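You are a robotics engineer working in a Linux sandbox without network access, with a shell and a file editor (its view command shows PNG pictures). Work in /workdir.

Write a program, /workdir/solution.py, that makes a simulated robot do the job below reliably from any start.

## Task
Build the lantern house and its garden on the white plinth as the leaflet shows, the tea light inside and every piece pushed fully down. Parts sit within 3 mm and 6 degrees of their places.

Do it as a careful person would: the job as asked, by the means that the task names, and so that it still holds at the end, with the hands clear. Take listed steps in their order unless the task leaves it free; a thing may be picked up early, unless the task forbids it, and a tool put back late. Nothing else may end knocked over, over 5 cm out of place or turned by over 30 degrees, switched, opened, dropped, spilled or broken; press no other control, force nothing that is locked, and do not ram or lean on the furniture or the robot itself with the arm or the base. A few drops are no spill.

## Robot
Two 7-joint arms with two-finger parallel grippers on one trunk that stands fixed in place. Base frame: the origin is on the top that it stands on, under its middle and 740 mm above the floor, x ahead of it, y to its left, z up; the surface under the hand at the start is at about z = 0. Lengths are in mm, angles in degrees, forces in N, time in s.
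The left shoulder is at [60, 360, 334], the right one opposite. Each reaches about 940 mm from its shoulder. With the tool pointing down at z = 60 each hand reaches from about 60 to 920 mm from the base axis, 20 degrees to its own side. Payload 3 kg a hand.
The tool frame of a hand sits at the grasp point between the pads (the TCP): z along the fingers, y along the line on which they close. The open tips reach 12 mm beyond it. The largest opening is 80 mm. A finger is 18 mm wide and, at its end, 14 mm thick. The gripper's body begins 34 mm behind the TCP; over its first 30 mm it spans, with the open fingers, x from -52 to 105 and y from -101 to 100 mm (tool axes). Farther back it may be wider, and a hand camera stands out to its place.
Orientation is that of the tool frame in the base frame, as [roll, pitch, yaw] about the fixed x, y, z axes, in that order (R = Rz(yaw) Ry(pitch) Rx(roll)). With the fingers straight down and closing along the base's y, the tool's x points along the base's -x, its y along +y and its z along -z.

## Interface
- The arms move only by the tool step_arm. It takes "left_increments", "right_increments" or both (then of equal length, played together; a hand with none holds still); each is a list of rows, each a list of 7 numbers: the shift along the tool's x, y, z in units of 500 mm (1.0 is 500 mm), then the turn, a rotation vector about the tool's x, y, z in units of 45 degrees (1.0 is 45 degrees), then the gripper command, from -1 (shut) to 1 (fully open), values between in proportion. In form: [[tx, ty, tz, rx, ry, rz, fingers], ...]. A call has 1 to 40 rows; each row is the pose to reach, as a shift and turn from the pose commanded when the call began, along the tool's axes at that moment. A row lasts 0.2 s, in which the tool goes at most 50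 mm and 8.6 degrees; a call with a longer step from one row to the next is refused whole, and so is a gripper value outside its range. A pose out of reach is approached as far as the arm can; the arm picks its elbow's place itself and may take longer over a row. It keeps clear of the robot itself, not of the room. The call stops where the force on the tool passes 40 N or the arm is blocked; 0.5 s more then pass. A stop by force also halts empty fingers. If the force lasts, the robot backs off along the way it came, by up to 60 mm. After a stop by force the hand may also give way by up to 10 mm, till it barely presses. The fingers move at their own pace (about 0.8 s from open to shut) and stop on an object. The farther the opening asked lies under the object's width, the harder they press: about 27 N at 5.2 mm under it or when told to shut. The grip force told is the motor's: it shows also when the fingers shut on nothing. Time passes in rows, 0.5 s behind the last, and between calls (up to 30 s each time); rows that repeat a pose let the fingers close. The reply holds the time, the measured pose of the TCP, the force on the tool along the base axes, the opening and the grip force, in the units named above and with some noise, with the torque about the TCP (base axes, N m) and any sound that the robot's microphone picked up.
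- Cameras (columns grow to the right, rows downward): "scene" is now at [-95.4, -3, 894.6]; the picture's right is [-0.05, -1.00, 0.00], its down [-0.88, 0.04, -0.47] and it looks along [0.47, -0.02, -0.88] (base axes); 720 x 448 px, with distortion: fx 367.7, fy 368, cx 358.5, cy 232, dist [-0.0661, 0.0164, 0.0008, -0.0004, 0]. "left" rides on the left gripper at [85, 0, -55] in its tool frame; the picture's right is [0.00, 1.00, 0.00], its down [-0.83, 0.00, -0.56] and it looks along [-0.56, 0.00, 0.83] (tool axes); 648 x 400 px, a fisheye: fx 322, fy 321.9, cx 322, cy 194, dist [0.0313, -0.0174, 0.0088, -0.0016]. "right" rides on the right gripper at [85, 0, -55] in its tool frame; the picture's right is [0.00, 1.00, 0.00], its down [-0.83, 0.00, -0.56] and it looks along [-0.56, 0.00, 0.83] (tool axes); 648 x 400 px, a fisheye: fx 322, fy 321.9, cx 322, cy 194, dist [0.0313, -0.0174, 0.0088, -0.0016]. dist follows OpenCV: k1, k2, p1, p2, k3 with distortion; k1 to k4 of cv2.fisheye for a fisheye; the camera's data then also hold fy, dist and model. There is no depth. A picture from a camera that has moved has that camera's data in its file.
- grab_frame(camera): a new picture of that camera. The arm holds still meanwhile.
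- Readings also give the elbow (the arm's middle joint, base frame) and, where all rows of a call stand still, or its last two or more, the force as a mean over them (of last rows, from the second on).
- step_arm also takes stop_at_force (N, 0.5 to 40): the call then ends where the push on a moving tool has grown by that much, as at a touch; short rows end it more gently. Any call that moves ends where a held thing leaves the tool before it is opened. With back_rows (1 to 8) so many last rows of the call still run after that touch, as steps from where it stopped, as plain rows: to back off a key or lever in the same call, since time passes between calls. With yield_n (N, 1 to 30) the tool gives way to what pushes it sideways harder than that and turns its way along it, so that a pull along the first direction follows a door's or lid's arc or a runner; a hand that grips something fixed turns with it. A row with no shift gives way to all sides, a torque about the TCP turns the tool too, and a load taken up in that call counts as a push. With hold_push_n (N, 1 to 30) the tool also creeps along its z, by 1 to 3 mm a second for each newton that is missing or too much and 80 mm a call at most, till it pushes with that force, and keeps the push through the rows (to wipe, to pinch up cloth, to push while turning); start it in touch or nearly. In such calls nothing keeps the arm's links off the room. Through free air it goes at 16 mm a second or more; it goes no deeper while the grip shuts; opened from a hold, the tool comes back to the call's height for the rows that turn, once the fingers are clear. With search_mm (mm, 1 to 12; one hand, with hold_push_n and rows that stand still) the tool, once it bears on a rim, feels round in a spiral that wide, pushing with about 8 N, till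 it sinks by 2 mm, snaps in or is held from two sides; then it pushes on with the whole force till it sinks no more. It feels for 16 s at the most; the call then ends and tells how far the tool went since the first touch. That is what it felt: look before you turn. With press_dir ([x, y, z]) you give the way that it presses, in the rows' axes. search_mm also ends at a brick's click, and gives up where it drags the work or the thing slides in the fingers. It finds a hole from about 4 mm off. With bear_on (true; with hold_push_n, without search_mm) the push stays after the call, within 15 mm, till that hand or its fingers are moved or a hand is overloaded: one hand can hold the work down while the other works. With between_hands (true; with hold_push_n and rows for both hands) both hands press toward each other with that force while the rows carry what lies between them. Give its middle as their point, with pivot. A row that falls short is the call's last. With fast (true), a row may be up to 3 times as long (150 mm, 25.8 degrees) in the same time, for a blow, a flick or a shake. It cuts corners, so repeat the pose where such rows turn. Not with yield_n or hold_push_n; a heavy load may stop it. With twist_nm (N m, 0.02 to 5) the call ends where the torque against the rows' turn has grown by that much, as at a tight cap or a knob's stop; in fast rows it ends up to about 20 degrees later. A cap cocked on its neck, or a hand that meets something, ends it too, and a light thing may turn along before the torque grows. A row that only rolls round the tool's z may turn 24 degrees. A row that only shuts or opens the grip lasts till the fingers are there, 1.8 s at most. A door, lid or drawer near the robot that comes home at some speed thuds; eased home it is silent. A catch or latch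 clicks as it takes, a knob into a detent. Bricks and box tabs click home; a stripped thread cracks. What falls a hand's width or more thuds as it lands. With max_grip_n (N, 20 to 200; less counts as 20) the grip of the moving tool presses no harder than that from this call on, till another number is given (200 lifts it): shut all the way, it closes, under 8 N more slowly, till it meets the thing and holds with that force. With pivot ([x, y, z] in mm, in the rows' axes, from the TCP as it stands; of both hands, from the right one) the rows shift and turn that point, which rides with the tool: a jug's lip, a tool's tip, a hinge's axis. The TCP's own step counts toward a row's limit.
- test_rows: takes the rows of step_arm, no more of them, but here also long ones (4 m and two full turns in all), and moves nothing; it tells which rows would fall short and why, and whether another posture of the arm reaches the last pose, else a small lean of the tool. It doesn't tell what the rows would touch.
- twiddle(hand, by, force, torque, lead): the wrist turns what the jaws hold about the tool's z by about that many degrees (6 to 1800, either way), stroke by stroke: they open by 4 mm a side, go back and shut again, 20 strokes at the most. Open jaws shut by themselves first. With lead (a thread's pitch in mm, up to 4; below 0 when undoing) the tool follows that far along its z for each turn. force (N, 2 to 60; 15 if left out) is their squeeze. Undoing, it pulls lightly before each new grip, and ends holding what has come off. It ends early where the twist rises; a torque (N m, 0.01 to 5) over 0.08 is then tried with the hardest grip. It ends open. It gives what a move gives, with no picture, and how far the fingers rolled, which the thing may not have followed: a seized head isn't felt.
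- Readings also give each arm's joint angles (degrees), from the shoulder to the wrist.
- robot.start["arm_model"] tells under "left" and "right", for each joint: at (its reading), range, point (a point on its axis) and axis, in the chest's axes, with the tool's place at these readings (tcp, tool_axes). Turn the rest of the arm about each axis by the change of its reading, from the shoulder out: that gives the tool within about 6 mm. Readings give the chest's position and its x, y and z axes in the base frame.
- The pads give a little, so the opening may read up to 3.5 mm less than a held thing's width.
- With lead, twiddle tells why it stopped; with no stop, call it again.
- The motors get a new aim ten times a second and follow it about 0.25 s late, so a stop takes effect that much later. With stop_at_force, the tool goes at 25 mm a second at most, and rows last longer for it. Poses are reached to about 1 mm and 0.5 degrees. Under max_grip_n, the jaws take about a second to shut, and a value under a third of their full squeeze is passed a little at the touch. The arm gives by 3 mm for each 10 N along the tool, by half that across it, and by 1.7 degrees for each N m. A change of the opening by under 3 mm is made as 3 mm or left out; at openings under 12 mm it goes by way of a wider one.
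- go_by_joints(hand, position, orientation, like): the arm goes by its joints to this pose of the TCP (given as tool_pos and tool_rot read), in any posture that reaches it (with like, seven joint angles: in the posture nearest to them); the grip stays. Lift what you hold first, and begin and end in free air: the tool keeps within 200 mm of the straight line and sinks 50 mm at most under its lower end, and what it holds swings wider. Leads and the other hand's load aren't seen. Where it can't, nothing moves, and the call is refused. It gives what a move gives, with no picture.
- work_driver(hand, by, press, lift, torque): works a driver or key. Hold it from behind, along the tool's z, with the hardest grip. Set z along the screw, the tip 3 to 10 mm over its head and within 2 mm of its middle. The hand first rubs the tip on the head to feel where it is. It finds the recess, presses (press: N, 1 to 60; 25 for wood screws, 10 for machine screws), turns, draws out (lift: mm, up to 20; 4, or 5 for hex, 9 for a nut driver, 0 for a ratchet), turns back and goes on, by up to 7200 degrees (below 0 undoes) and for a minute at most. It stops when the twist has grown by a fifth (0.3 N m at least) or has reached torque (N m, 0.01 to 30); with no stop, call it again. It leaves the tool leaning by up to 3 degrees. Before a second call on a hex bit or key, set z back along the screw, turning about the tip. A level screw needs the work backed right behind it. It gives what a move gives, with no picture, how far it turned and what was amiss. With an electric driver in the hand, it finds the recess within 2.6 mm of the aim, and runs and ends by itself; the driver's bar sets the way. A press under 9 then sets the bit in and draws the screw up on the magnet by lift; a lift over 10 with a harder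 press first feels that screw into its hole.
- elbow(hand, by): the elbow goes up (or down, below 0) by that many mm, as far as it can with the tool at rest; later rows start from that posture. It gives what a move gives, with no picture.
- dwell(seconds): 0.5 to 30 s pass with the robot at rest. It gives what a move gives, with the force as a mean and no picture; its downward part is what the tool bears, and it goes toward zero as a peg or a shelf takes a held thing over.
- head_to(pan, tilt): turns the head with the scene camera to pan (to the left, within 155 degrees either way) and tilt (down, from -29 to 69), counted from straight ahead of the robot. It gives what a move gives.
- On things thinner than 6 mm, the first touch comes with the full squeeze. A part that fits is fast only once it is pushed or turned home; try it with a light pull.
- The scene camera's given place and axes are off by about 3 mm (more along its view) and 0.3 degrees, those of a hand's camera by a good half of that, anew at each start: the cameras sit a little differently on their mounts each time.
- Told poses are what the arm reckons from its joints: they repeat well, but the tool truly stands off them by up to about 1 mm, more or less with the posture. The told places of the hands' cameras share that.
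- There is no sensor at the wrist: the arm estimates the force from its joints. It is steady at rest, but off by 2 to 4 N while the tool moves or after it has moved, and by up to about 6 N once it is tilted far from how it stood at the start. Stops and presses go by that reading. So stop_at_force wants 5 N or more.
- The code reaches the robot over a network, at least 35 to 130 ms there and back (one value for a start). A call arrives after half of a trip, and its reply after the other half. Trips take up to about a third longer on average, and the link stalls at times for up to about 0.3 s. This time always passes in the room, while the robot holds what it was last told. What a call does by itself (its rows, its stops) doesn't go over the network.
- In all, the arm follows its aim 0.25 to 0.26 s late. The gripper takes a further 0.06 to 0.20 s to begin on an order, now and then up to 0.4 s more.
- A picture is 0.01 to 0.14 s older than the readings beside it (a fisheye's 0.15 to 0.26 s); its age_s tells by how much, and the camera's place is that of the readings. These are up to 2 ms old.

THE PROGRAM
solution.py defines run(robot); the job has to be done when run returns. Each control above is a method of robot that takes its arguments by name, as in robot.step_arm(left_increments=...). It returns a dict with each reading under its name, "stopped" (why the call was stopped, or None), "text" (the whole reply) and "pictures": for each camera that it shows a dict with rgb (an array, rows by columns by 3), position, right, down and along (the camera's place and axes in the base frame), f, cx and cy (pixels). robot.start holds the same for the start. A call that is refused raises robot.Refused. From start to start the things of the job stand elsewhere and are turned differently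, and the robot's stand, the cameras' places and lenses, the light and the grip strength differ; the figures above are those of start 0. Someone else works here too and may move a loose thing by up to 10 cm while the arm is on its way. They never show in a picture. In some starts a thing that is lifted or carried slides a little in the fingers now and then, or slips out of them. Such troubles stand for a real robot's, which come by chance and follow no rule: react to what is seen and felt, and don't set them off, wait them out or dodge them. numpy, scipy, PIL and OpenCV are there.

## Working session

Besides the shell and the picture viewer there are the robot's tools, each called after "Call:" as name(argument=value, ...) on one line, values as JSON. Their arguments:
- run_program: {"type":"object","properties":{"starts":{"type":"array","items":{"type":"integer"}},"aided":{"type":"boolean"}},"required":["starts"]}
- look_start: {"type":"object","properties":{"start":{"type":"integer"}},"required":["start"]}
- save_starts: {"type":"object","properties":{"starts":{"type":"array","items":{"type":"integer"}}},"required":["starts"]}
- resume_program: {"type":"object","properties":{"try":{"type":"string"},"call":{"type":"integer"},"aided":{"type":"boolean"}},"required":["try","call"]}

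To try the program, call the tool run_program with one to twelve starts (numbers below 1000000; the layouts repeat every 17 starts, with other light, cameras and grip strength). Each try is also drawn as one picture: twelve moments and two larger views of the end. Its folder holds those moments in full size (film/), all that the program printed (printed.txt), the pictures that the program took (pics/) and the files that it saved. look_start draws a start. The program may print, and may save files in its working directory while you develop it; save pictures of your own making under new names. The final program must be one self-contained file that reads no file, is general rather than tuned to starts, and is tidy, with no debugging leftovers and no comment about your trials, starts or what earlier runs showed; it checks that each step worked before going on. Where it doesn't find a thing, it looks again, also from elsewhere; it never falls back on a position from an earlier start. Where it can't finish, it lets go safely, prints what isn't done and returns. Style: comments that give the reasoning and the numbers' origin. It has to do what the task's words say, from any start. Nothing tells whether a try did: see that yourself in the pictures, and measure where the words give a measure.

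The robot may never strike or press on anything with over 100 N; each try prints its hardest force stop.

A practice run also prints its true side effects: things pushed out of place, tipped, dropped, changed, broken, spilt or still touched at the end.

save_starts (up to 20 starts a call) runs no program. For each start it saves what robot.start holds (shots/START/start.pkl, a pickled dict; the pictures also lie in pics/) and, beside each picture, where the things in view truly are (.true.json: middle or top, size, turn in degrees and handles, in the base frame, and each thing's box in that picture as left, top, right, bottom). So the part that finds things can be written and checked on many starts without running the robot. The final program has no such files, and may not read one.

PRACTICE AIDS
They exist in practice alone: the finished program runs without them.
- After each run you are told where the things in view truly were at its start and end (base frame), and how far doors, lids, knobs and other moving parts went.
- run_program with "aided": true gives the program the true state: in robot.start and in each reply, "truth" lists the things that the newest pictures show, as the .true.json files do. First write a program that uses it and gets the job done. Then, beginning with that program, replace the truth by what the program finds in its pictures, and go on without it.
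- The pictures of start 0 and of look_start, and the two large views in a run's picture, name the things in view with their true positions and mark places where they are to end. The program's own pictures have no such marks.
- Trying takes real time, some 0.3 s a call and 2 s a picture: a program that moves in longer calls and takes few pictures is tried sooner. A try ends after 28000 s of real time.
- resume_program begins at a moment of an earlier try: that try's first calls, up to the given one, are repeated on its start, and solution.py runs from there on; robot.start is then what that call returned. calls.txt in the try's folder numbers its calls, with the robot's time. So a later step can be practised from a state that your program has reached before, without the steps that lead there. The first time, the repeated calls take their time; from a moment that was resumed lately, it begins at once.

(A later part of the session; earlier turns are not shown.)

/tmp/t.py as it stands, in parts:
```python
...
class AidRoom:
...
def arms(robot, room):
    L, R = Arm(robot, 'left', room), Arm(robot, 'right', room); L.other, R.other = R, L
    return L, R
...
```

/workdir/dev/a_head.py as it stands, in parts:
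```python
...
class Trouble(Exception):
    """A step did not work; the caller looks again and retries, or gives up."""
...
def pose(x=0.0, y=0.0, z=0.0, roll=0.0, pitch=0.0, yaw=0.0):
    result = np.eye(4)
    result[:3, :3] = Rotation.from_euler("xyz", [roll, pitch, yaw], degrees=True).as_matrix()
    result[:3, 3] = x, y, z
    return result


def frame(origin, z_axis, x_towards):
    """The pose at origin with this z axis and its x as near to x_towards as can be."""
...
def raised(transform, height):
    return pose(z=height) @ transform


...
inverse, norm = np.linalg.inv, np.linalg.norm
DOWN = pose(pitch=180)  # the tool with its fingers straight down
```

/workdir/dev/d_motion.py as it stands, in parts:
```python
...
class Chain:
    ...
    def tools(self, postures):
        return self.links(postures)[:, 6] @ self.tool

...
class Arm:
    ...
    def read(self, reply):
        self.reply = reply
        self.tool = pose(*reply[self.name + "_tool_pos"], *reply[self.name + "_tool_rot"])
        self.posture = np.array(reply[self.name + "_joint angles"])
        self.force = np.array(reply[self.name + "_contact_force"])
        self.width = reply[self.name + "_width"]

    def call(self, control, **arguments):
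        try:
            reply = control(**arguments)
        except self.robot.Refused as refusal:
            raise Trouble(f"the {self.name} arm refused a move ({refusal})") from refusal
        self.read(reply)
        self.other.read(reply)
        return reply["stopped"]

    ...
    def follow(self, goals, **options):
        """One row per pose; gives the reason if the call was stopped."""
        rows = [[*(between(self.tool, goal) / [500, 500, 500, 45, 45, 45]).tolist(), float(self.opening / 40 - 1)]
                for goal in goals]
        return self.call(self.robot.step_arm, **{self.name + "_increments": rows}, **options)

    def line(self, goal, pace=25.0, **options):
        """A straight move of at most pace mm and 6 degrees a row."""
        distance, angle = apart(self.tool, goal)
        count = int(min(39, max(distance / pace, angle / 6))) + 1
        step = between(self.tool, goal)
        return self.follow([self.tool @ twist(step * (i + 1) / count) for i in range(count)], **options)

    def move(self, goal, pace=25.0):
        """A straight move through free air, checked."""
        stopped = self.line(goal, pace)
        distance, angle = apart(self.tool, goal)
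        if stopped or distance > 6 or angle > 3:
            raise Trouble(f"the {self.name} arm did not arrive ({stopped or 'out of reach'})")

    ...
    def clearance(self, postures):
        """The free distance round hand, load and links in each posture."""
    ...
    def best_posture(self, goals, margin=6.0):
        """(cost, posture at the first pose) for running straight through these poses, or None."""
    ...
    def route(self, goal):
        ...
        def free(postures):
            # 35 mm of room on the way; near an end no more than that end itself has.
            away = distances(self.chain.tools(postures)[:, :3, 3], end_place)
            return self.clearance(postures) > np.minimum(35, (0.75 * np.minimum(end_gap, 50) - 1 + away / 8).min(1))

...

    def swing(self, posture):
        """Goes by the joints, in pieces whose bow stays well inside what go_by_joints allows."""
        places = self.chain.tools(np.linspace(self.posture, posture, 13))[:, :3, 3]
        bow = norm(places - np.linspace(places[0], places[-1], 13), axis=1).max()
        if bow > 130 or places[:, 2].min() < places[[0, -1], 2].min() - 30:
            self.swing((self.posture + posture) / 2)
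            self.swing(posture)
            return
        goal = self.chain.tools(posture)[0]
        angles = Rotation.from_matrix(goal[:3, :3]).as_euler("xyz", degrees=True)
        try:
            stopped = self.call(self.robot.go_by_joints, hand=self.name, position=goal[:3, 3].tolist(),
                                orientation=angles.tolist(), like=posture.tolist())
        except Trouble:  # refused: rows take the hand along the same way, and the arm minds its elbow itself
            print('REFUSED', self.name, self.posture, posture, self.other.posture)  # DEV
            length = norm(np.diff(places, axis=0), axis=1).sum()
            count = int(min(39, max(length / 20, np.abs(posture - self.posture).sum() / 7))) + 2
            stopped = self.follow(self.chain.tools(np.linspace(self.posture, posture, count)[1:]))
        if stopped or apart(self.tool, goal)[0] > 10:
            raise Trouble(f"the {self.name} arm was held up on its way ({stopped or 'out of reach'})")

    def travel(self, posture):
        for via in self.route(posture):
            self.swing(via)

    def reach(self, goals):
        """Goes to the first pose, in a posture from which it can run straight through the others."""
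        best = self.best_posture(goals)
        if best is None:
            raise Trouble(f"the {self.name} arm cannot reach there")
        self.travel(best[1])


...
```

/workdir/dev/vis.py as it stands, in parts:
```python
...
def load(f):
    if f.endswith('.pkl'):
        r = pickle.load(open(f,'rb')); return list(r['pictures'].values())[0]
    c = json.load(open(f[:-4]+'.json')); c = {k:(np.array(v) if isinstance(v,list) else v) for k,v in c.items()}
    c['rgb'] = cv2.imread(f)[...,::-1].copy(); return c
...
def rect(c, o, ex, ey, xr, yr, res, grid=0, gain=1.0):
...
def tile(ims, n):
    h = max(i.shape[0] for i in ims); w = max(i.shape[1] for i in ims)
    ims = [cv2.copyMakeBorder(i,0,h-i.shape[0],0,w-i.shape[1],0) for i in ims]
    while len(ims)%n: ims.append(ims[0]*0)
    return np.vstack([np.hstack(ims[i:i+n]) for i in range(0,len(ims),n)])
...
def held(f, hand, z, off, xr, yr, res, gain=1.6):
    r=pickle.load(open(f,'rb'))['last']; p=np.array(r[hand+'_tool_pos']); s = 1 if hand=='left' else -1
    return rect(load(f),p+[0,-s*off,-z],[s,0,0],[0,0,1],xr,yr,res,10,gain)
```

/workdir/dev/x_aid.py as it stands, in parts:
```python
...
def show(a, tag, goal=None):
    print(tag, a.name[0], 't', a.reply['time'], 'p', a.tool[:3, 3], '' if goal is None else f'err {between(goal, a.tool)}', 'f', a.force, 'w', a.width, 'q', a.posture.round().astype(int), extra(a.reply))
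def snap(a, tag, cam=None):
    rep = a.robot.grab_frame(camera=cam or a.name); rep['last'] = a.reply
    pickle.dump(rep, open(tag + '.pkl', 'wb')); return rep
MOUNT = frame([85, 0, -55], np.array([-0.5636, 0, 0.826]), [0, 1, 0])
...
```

View /workdir/pics/a.png

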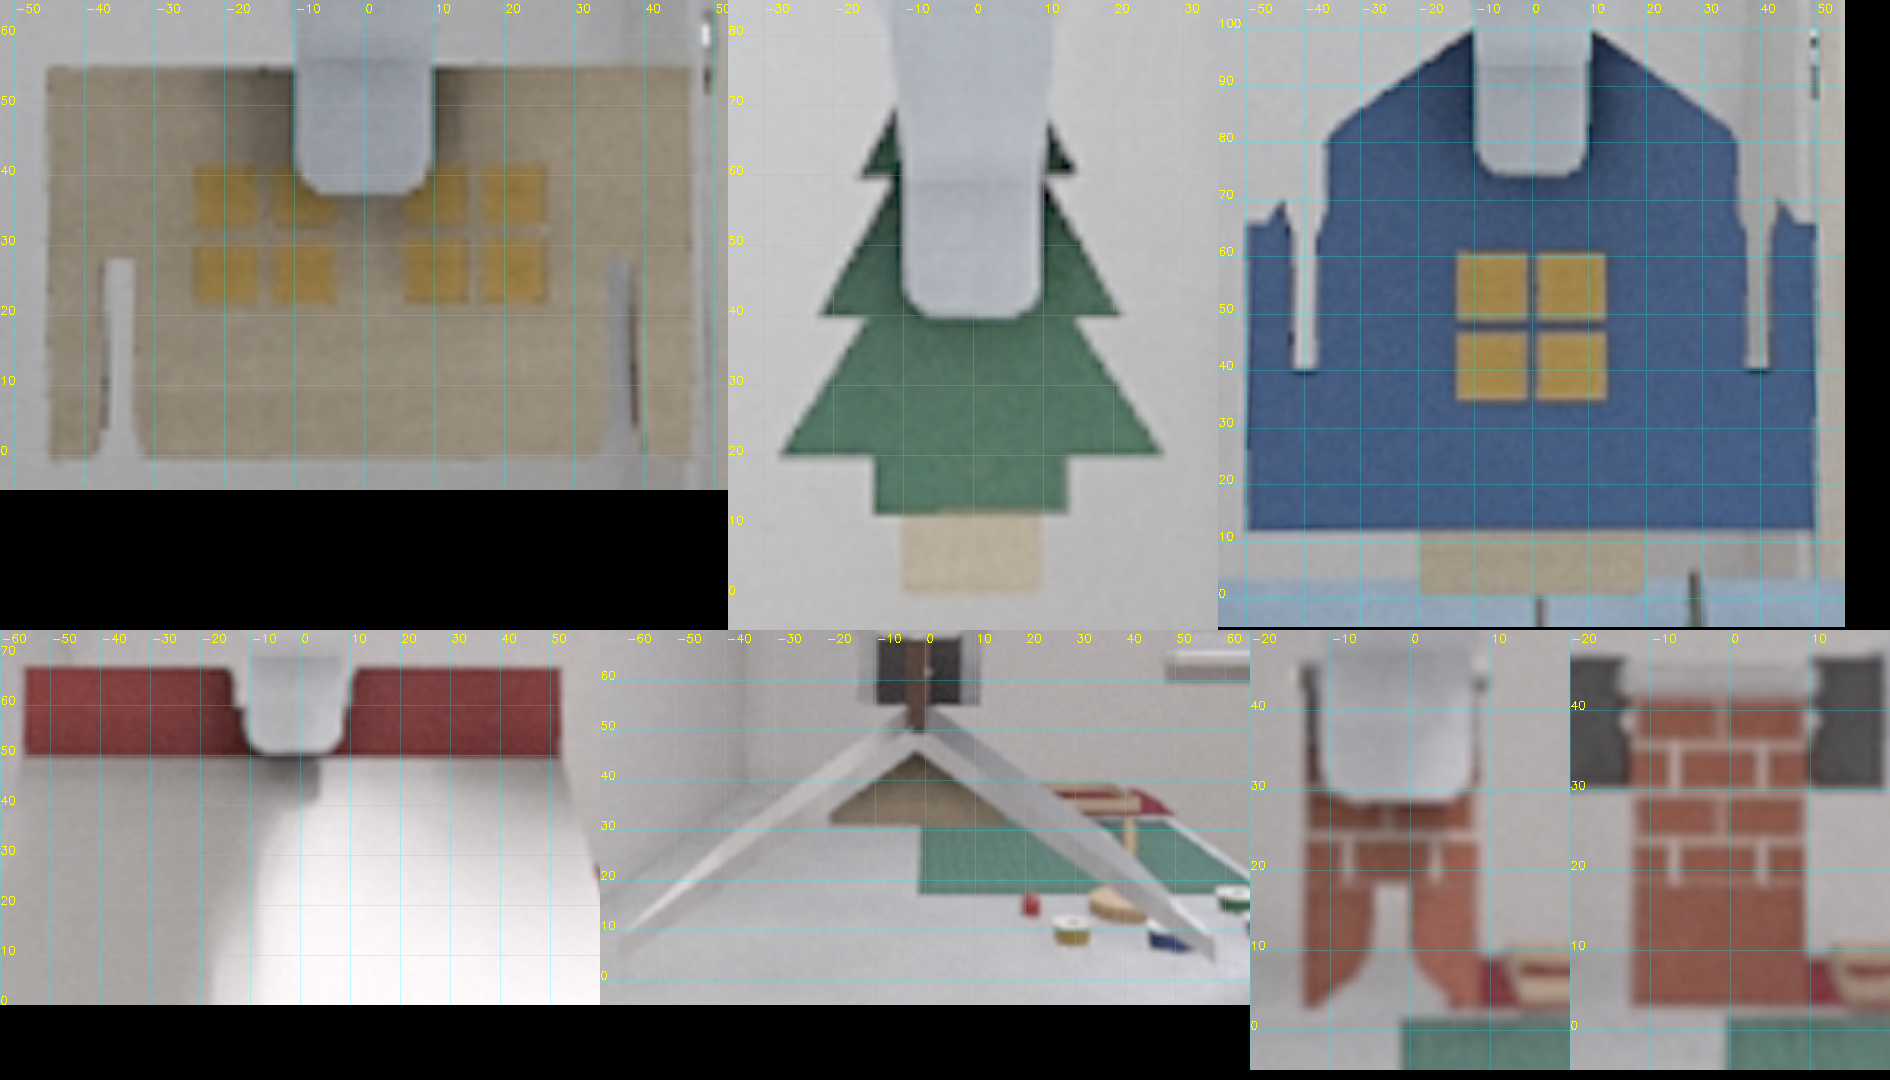

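Call:
resume_program(try="013_start8", call=42, aided=true)

```text
start 8: the program crashed; ended at 79 s after 5 calls; force stops 0; side effects: lh fence1 is still touched; picture: runs/014_start8/film.png
truly, at the start (base frame, mm): house plinth middle [352.0, 33.0, 11.0], turned -86.0 degrees; battery tea light middle [274.0, 258.0, 27.0], turned 88.0 degrees; door gable middle [440.0, 295.0, 62.0], turned -90.0 degrees; window gable middle [505.0, 295.0, 62.0], turned -90.0 degrees; side wall middle [310.0, 295.0, 36.0], turned -90.0 degrees; dark fir half middle [375.0, 425.0, 47.0], turned -90.0 degrees; pale fir half middle [440.0, -335.0, 48.0], turned -90.0 degrees; picket fence middle [310.0, -335.0, 28.0], turned -90.0 degrees; side wall middle [375.0, 295.0, 36.0], turned -90.0 degrees; dark fir half middle [440.0, 425.0, 47.0], turned -90.0 degrees; pale fir half middle [500.0, -335.0, 48.0], turned -90.0 degrees; picket fence middle [370.0, -335.0, 28.0], turned -90.0 degrees; house roof middle [440.0, -210.0, 41.0], turned -90.0 degrees; brick chimney middle [347.0, -217.0, 30.0], turned 100.0 degrees; wooden snowman middle [346.0, -161.0, 42.0], turned 158.0 degrees; house leaflet middle [630.0, 45.0, 133.0], turned -90.0 degrees
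truly, at the end (base frame, mm): house plinth middle [352.0, 33.0, 11.0], turned -86.0 degrees; battery tea light middle [274.0, 258.0, 27.0], turned 88.0 degrees; door gable middle [440.0, 295.0, 62.0], turned -90.0 degrees; window gable middle [505.0, 295.0, 62.0], turned -90.0 degrees; side wall middle [310.0, 295.0, 36.0], turned -90.0 degrees; dark fir half middle [375.0, 425.0, 47.0], turned -90.0 degrees; pale fir half middle [562.0, -520.0, 40.0], turned -180.0 degrees; picket fence middle [310.0, -335.0, 28.0], turned -90.0 degrees; side wall middle [375.0, 295.0, 36.0], turned -90.0 degrees; dark fir half middle [440.0, 425.0, 47.0], turned -90.0 degrees; pale fir half middle [500.0, -335.0, 48.0], turned -90.0 degrees; picket fence middle [371.0, -110.0, 267.0], turned -180.0 degrees; house roof middle [440.0, -210.0, 41.0], turned -90.0 degrees; brick chimney middle [347.0, -217.0, 30.0], turned 100.0 degrees; wooden snowman middle [480.0, -520.0, 34.0], turned 66.0 degrees; parts board middle [380.0, -260.0, 10.0], turned -90.0 degrees
Traceback (most recent call last):
  File "solution.py", line 429, in run
    R.reach([pose(400, -520, 120, roll=10) @ DOWN]); R.fingers(80); show(R, 'drop'); R.fingers(80); print(snap(R, 'fence_drop')['truth'])
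    ~~~~~~~^^^^^^^^^^^^^^^^^^^^^^^^^^^^^^^^^^^^^^^^
  File "solution.py", line 388, in reach
    self.travel(best[1])
    ~~~~~~~~~~~^^^^^^^^^
  File "solution.py", line 380, in travel
    for via in self.route(posture):
               ~~~~~~~~~~^^^^^^^^^
  File "solution.py", line 356, in route
    raise Trouble(f"the {self.name} arm finds no free way")
<run_path>.Trouble: the right arm finds no free way
```

```bash
cd /workdir; rm pics/a.png; sed -E 's/ +/ /g' runs/014*/log.txt| cut -c1-300; python3 - <<'EOF'
import sys; sys.path.insert(0,'dev')
from vis import *
d='runs/013_start8/'; e='runs/014_start8/'
A=held(d+'pale0.pkl','right',80,2,(-36,32),(-5,85),6,2)
B=held(d+'snow0.pkl','right',72,0,(-22,18),(-5,75),7)
C=held(e+'fence0.pkl','right',46,2,(-36,32),(-5,45),8,2.2)
c=load(d+'tea.pkl'); ex=-c['right']
D=rect(c,[274,258,8],ex,[0,0,1],(-25,25),(-12,45),6,10,1.3)
def row(l): 
    h=max(i.shape[0] for i in l); return np.hstack([cv2.copyMakeBorder(i,0,h-i.shape[0],0,0,0) for i in l])
cv2.imwrite('pics/a.png',tile([row([A,B,C,D]),row([load(n+'.pkl')['rgb'][::-1,::-1,::-1][:300,70:580] for n in [d+'snow_own',e+'fence_own',e+'fence_drop']])],1)[:860])
EOF
```

```text
REFUSED right [ 85.6 8.8 -105.8 149.6 33.2 79.4 -69.7] [ 37.49 -23.13 1.41 149.34 0.69 53.79 38.37] [ 48.2 -20.7 -7.2 154.1 79. 34.9 -113.6]
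[-27.43]Traceback (most recent call last):
  File "<stdin>", line 11, in <module>
  File "/workdir/dev/vis.py", line 4, in load
    r = pickle.load(open(f,'rb')); return list(r['pictures'].values())[0]
                    ~~~~^^^^^^^^
FileNotFoundError: [Errno 2] No such file or directory: 'runs/014_start8/fence_drop.pkl'
```

```bash
cd /workdir; python3 - <<'EOF'
import sys; sys.path.insert(0,'dev')
from vis import *
d='runs/013_start8/'; e='runs/014_start8/'
A=held(d+'pale0.pkl','right',80,2,(-36,32),(-5,85),6,2)
B=held(d+'snow0.pkl','right',72,0,(-22,18),(-5,75),7)
C=held(e+'fence0.pkl','right',46,2,(-36,32),(-5,45),8,2.2)
c=load(d+'tea.pkl'); ex=-c['right']
D=rect(c,[274,258,8],ex,[0,0,1],(-25,25),(-12,45),6,10,1.3)
def row(l): 
    h=max(i.shape[0] for i in l); return np.hstack([cv2.copyMakeBorder(i,0,h-i.shape[0],0,0,0) for i in l])
cv2.imwrite('pics/a.png',tile([row([A,B,C,D]),row([load(n+'.pkl')['rgb'][::-1,::-1,::-1][:300,70:580] for n in [d+'snow_own',e+'fence_own',e+'fence0']])],1)[:860])
print(pickle.load(open(e+'fence0.pkl','rb'))['last']['right_joint angles'])
EOF
cat > dev/t1.py <<'EOF'
import json
class Fake:
    def __init__(s, n):
        s.start = pickle.load(open(f'shots/{n}/start.pkl', 'rb')); s.start['truth'] = json.load(open(f'shots/{n}/pics/000_scene.true.json'))['things']
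robot = Fake(8)
L, R = arms(robot, AidRoom(robot.start['truth']))
L.posture=np.array([ 48.2,-20.7,-7.2,154.1,79.,34.9,-113.6]); L.tool=L.chain.tools(L.posture)[0]; R.width=3
Q=np.linspace([85.6,8.8,-105.8,149.6,33.2,79.4,-69.7],[37.49,-23.13,1.41,149.34,0.69,53.79,38.37],12)
print(R.clearance(Q)); print(R.chain.tools(Q)[:,:3,3].T)
EOF
cat dev/a_head.py dev/d_motion.py dev/x_aid.py dev/t1.py > /tmp/t.py; python3 /tmp/t.py
```

```text
[145.6, 58.9, -115.8, 144.7, 52.2, 78.3, -2.5]
[101.33  93.23  90.07  52.4   47.11  58.25 123.98 138.38 156.92 153.08  43.23  31.24]
[[ 352.55  351.01  351.09  352.84  356.09  360.44  365.3   369.95  373.55  375.25  374.27  370.  ]
 [-383.73 -360.11 -335.67 -310.64 -285.26 -259.72 -234.21 -208.87 -183.77 -158.94 -134.31 -109.79]
 [ 172.44  162.02  156.54  155.93  160.11  168.9   182.03  199.08  219.41  242.15  266.16  290.02]]
```

View /workdir/pics/a.png

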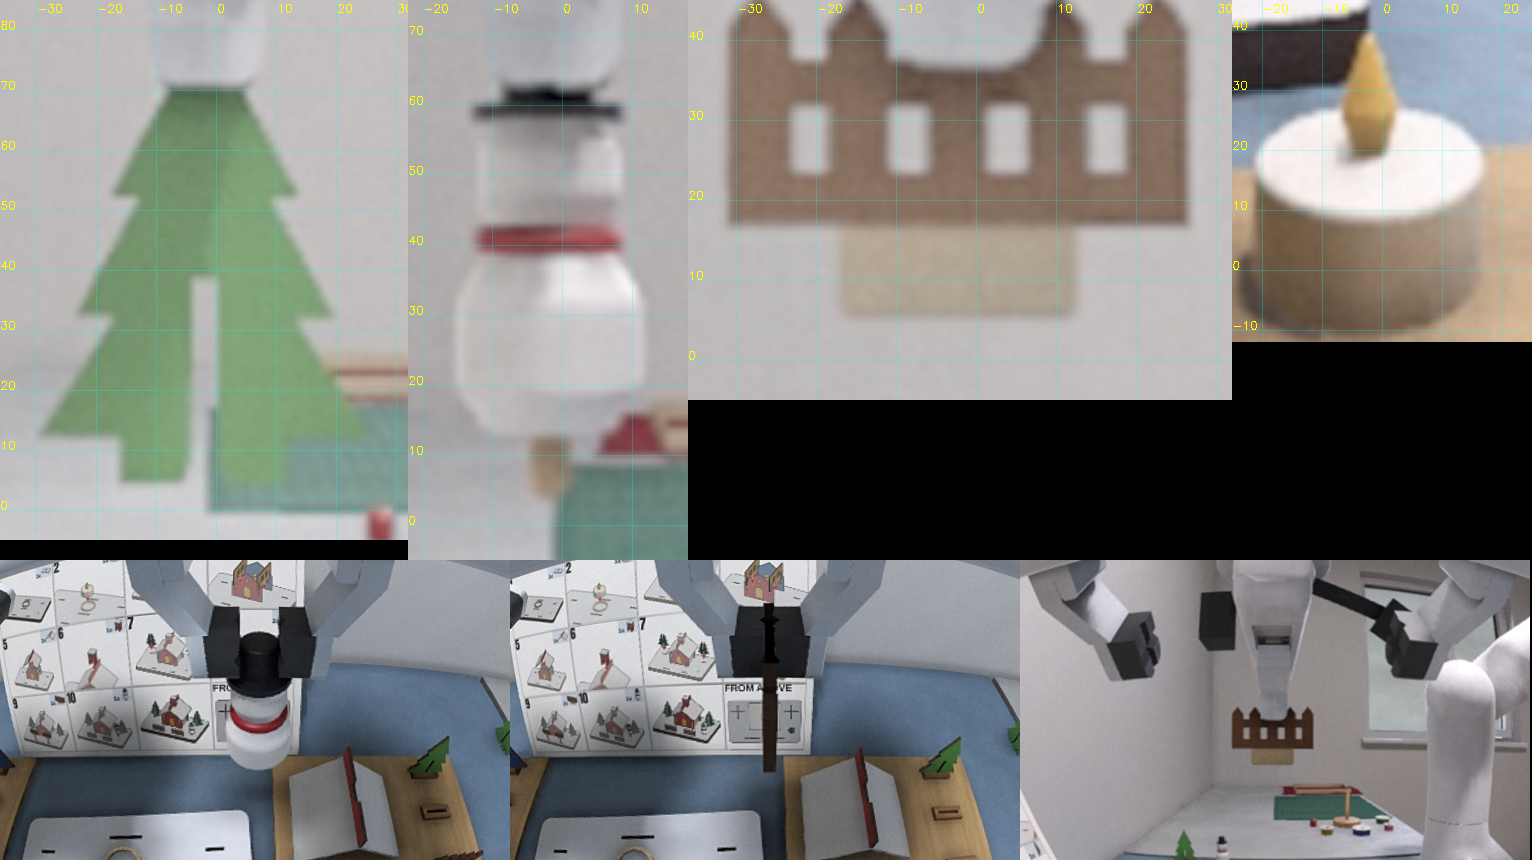

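```bash
cd /workdir && python3 - <<'EOF'
s=open('dev/d_motion.py').read()
a=s.index("    def swing("); b=s.index("    def travel(")
s=s[:a]+'''    def swing(self, posture):
        """Goes by the joints, in pieces whose bow stays well inside what go_by_joints allows."""
        start = self.posture
        way = self.chain.tools(np.linspace(start, posture, 9))
        places, goal = way[:, :3, 3], way[-1]
        bow = norm(places - np.linspace(places[0], places[-1], 9), axis=1).max()
        if bow < 130 and places[:, 2].min() > places[[0, -1], 2].min() - 30:
            angles = Rotation.from_matrix(goal[:3, :3]).as_euler("xyz", degrees=True)
            try:
                stopped = self.call(self.robot.go_by_joints, hand=self.name, position=goal[:3, 3].tolist(),
                                    orientation=angles.tolist(), like=posture.tolist())
                return self.check(goal, stopped)
            except self.robot.Refused:
                print('REFUSED', self.name, start, posture, self.other.posture)  # DEV
                if np.abs(posture - start).max() < 20:  # over so short a piece, rows keep the posture too
                    return self.check(goal, self.follow(way[1:]))
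        self.swing((start + posture) / 2)
        return self.swing(posture)

'''+s[b:]
s=s.replace('''        try:
            reply = control(**arguments)
        except self.robot.Refused as refusal:
            raise Trouble(f"the {self.name} arm refused a move ({refusal})") from refusal
''','''        reply = control(**arguments)
''')
s=s.replace('''        stopped = self.line(goal, pace)
        distance''','''        self.check(goal, self.line(goal, pace))

    def check(self, goal, stopped):
        distance''')
s=s.replace("(0.75 * np.minimum(end_gap, 50) - 1 + away / 8)","(np.minimum(0.75 * end_gap, 1.2 * end_gap) - 1 + away / 8)")
open('dev/d_motion.py','w').write(s)
EOF
cat > dev/e8.py <<'EOF'
def run(robot):
    sys.stdout = open('log.txt', 'w')
    truth = robot.start['truth']
    if not any('leaflet' in t['name'] for t in truth):
        truth = truth + [dict(name='leaflet', centre=[630, -105, 133], size=[420, 193, 265], yaw=-90)]
    L, R = arms(robot, AidRoom(truth))
    park = lambda a: a.reach([pose(330, 560 * a.side, 370, yaw=35 * a.side) @ DOWN])
    for a in (L, R):
        a.move(raised(a.tool, 370 - a.tool[2, 3])); park(a); show(a, 'park')
    robot.head_to(pan=0, tilt=63)
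    snap(L, 'scene', 'scene')
    P = np.array([t for t in truth if 'plinth' in t['name']][0]['centre'])
    def look(a, eye, target, rolls, tag):
        eye, target = np.array(eye, float), np.array(target, float); opts = []
        for r in rolls:
            T = frame(eye, target - eye, [0, 1, 0]) @ pose(yaw=r * a.side) @ inverse(MOUNT)
            b = a.best_posture([T], 25)
            if b: opts.append((b[0], r, b[1]))
        if not opts: print('NONE', tag); return
        c, r, q = min(opts, key=lambda o: o[0]); a.travel(q); show(a, f'{tag} {c:.1f} {r}'); snap(a, tag)
    for a in (L, R):
        s = a.side; n = a.name[0]
        look(a, [330, 500 * s, 370], [380, 420 * s, 0], [0, 30, -30], n + '0')
        look(a, [400, 330 * s, 360], [250, 330 * s, 0], [0, 45, -45, 90, -90, 180], n + '1')
        look(a, [300, 130 * s, 350], [380, 280 * s, 0], [0, 45, -45], n + '2')
        look(a, P + [-70, 40 * s, 250], P, [0], n + '3')
        look(a, P + [0, 150 * s, 200], P, [90], n + '4')
        look(a, P + [110, 0, 220], P, [170], n + '5')
        park(a)
EOF
cat dev/a_head.py dev/d_motion.py dev/x_aid.py dev/e8.py > solution.py
```

```text
(no output)
```

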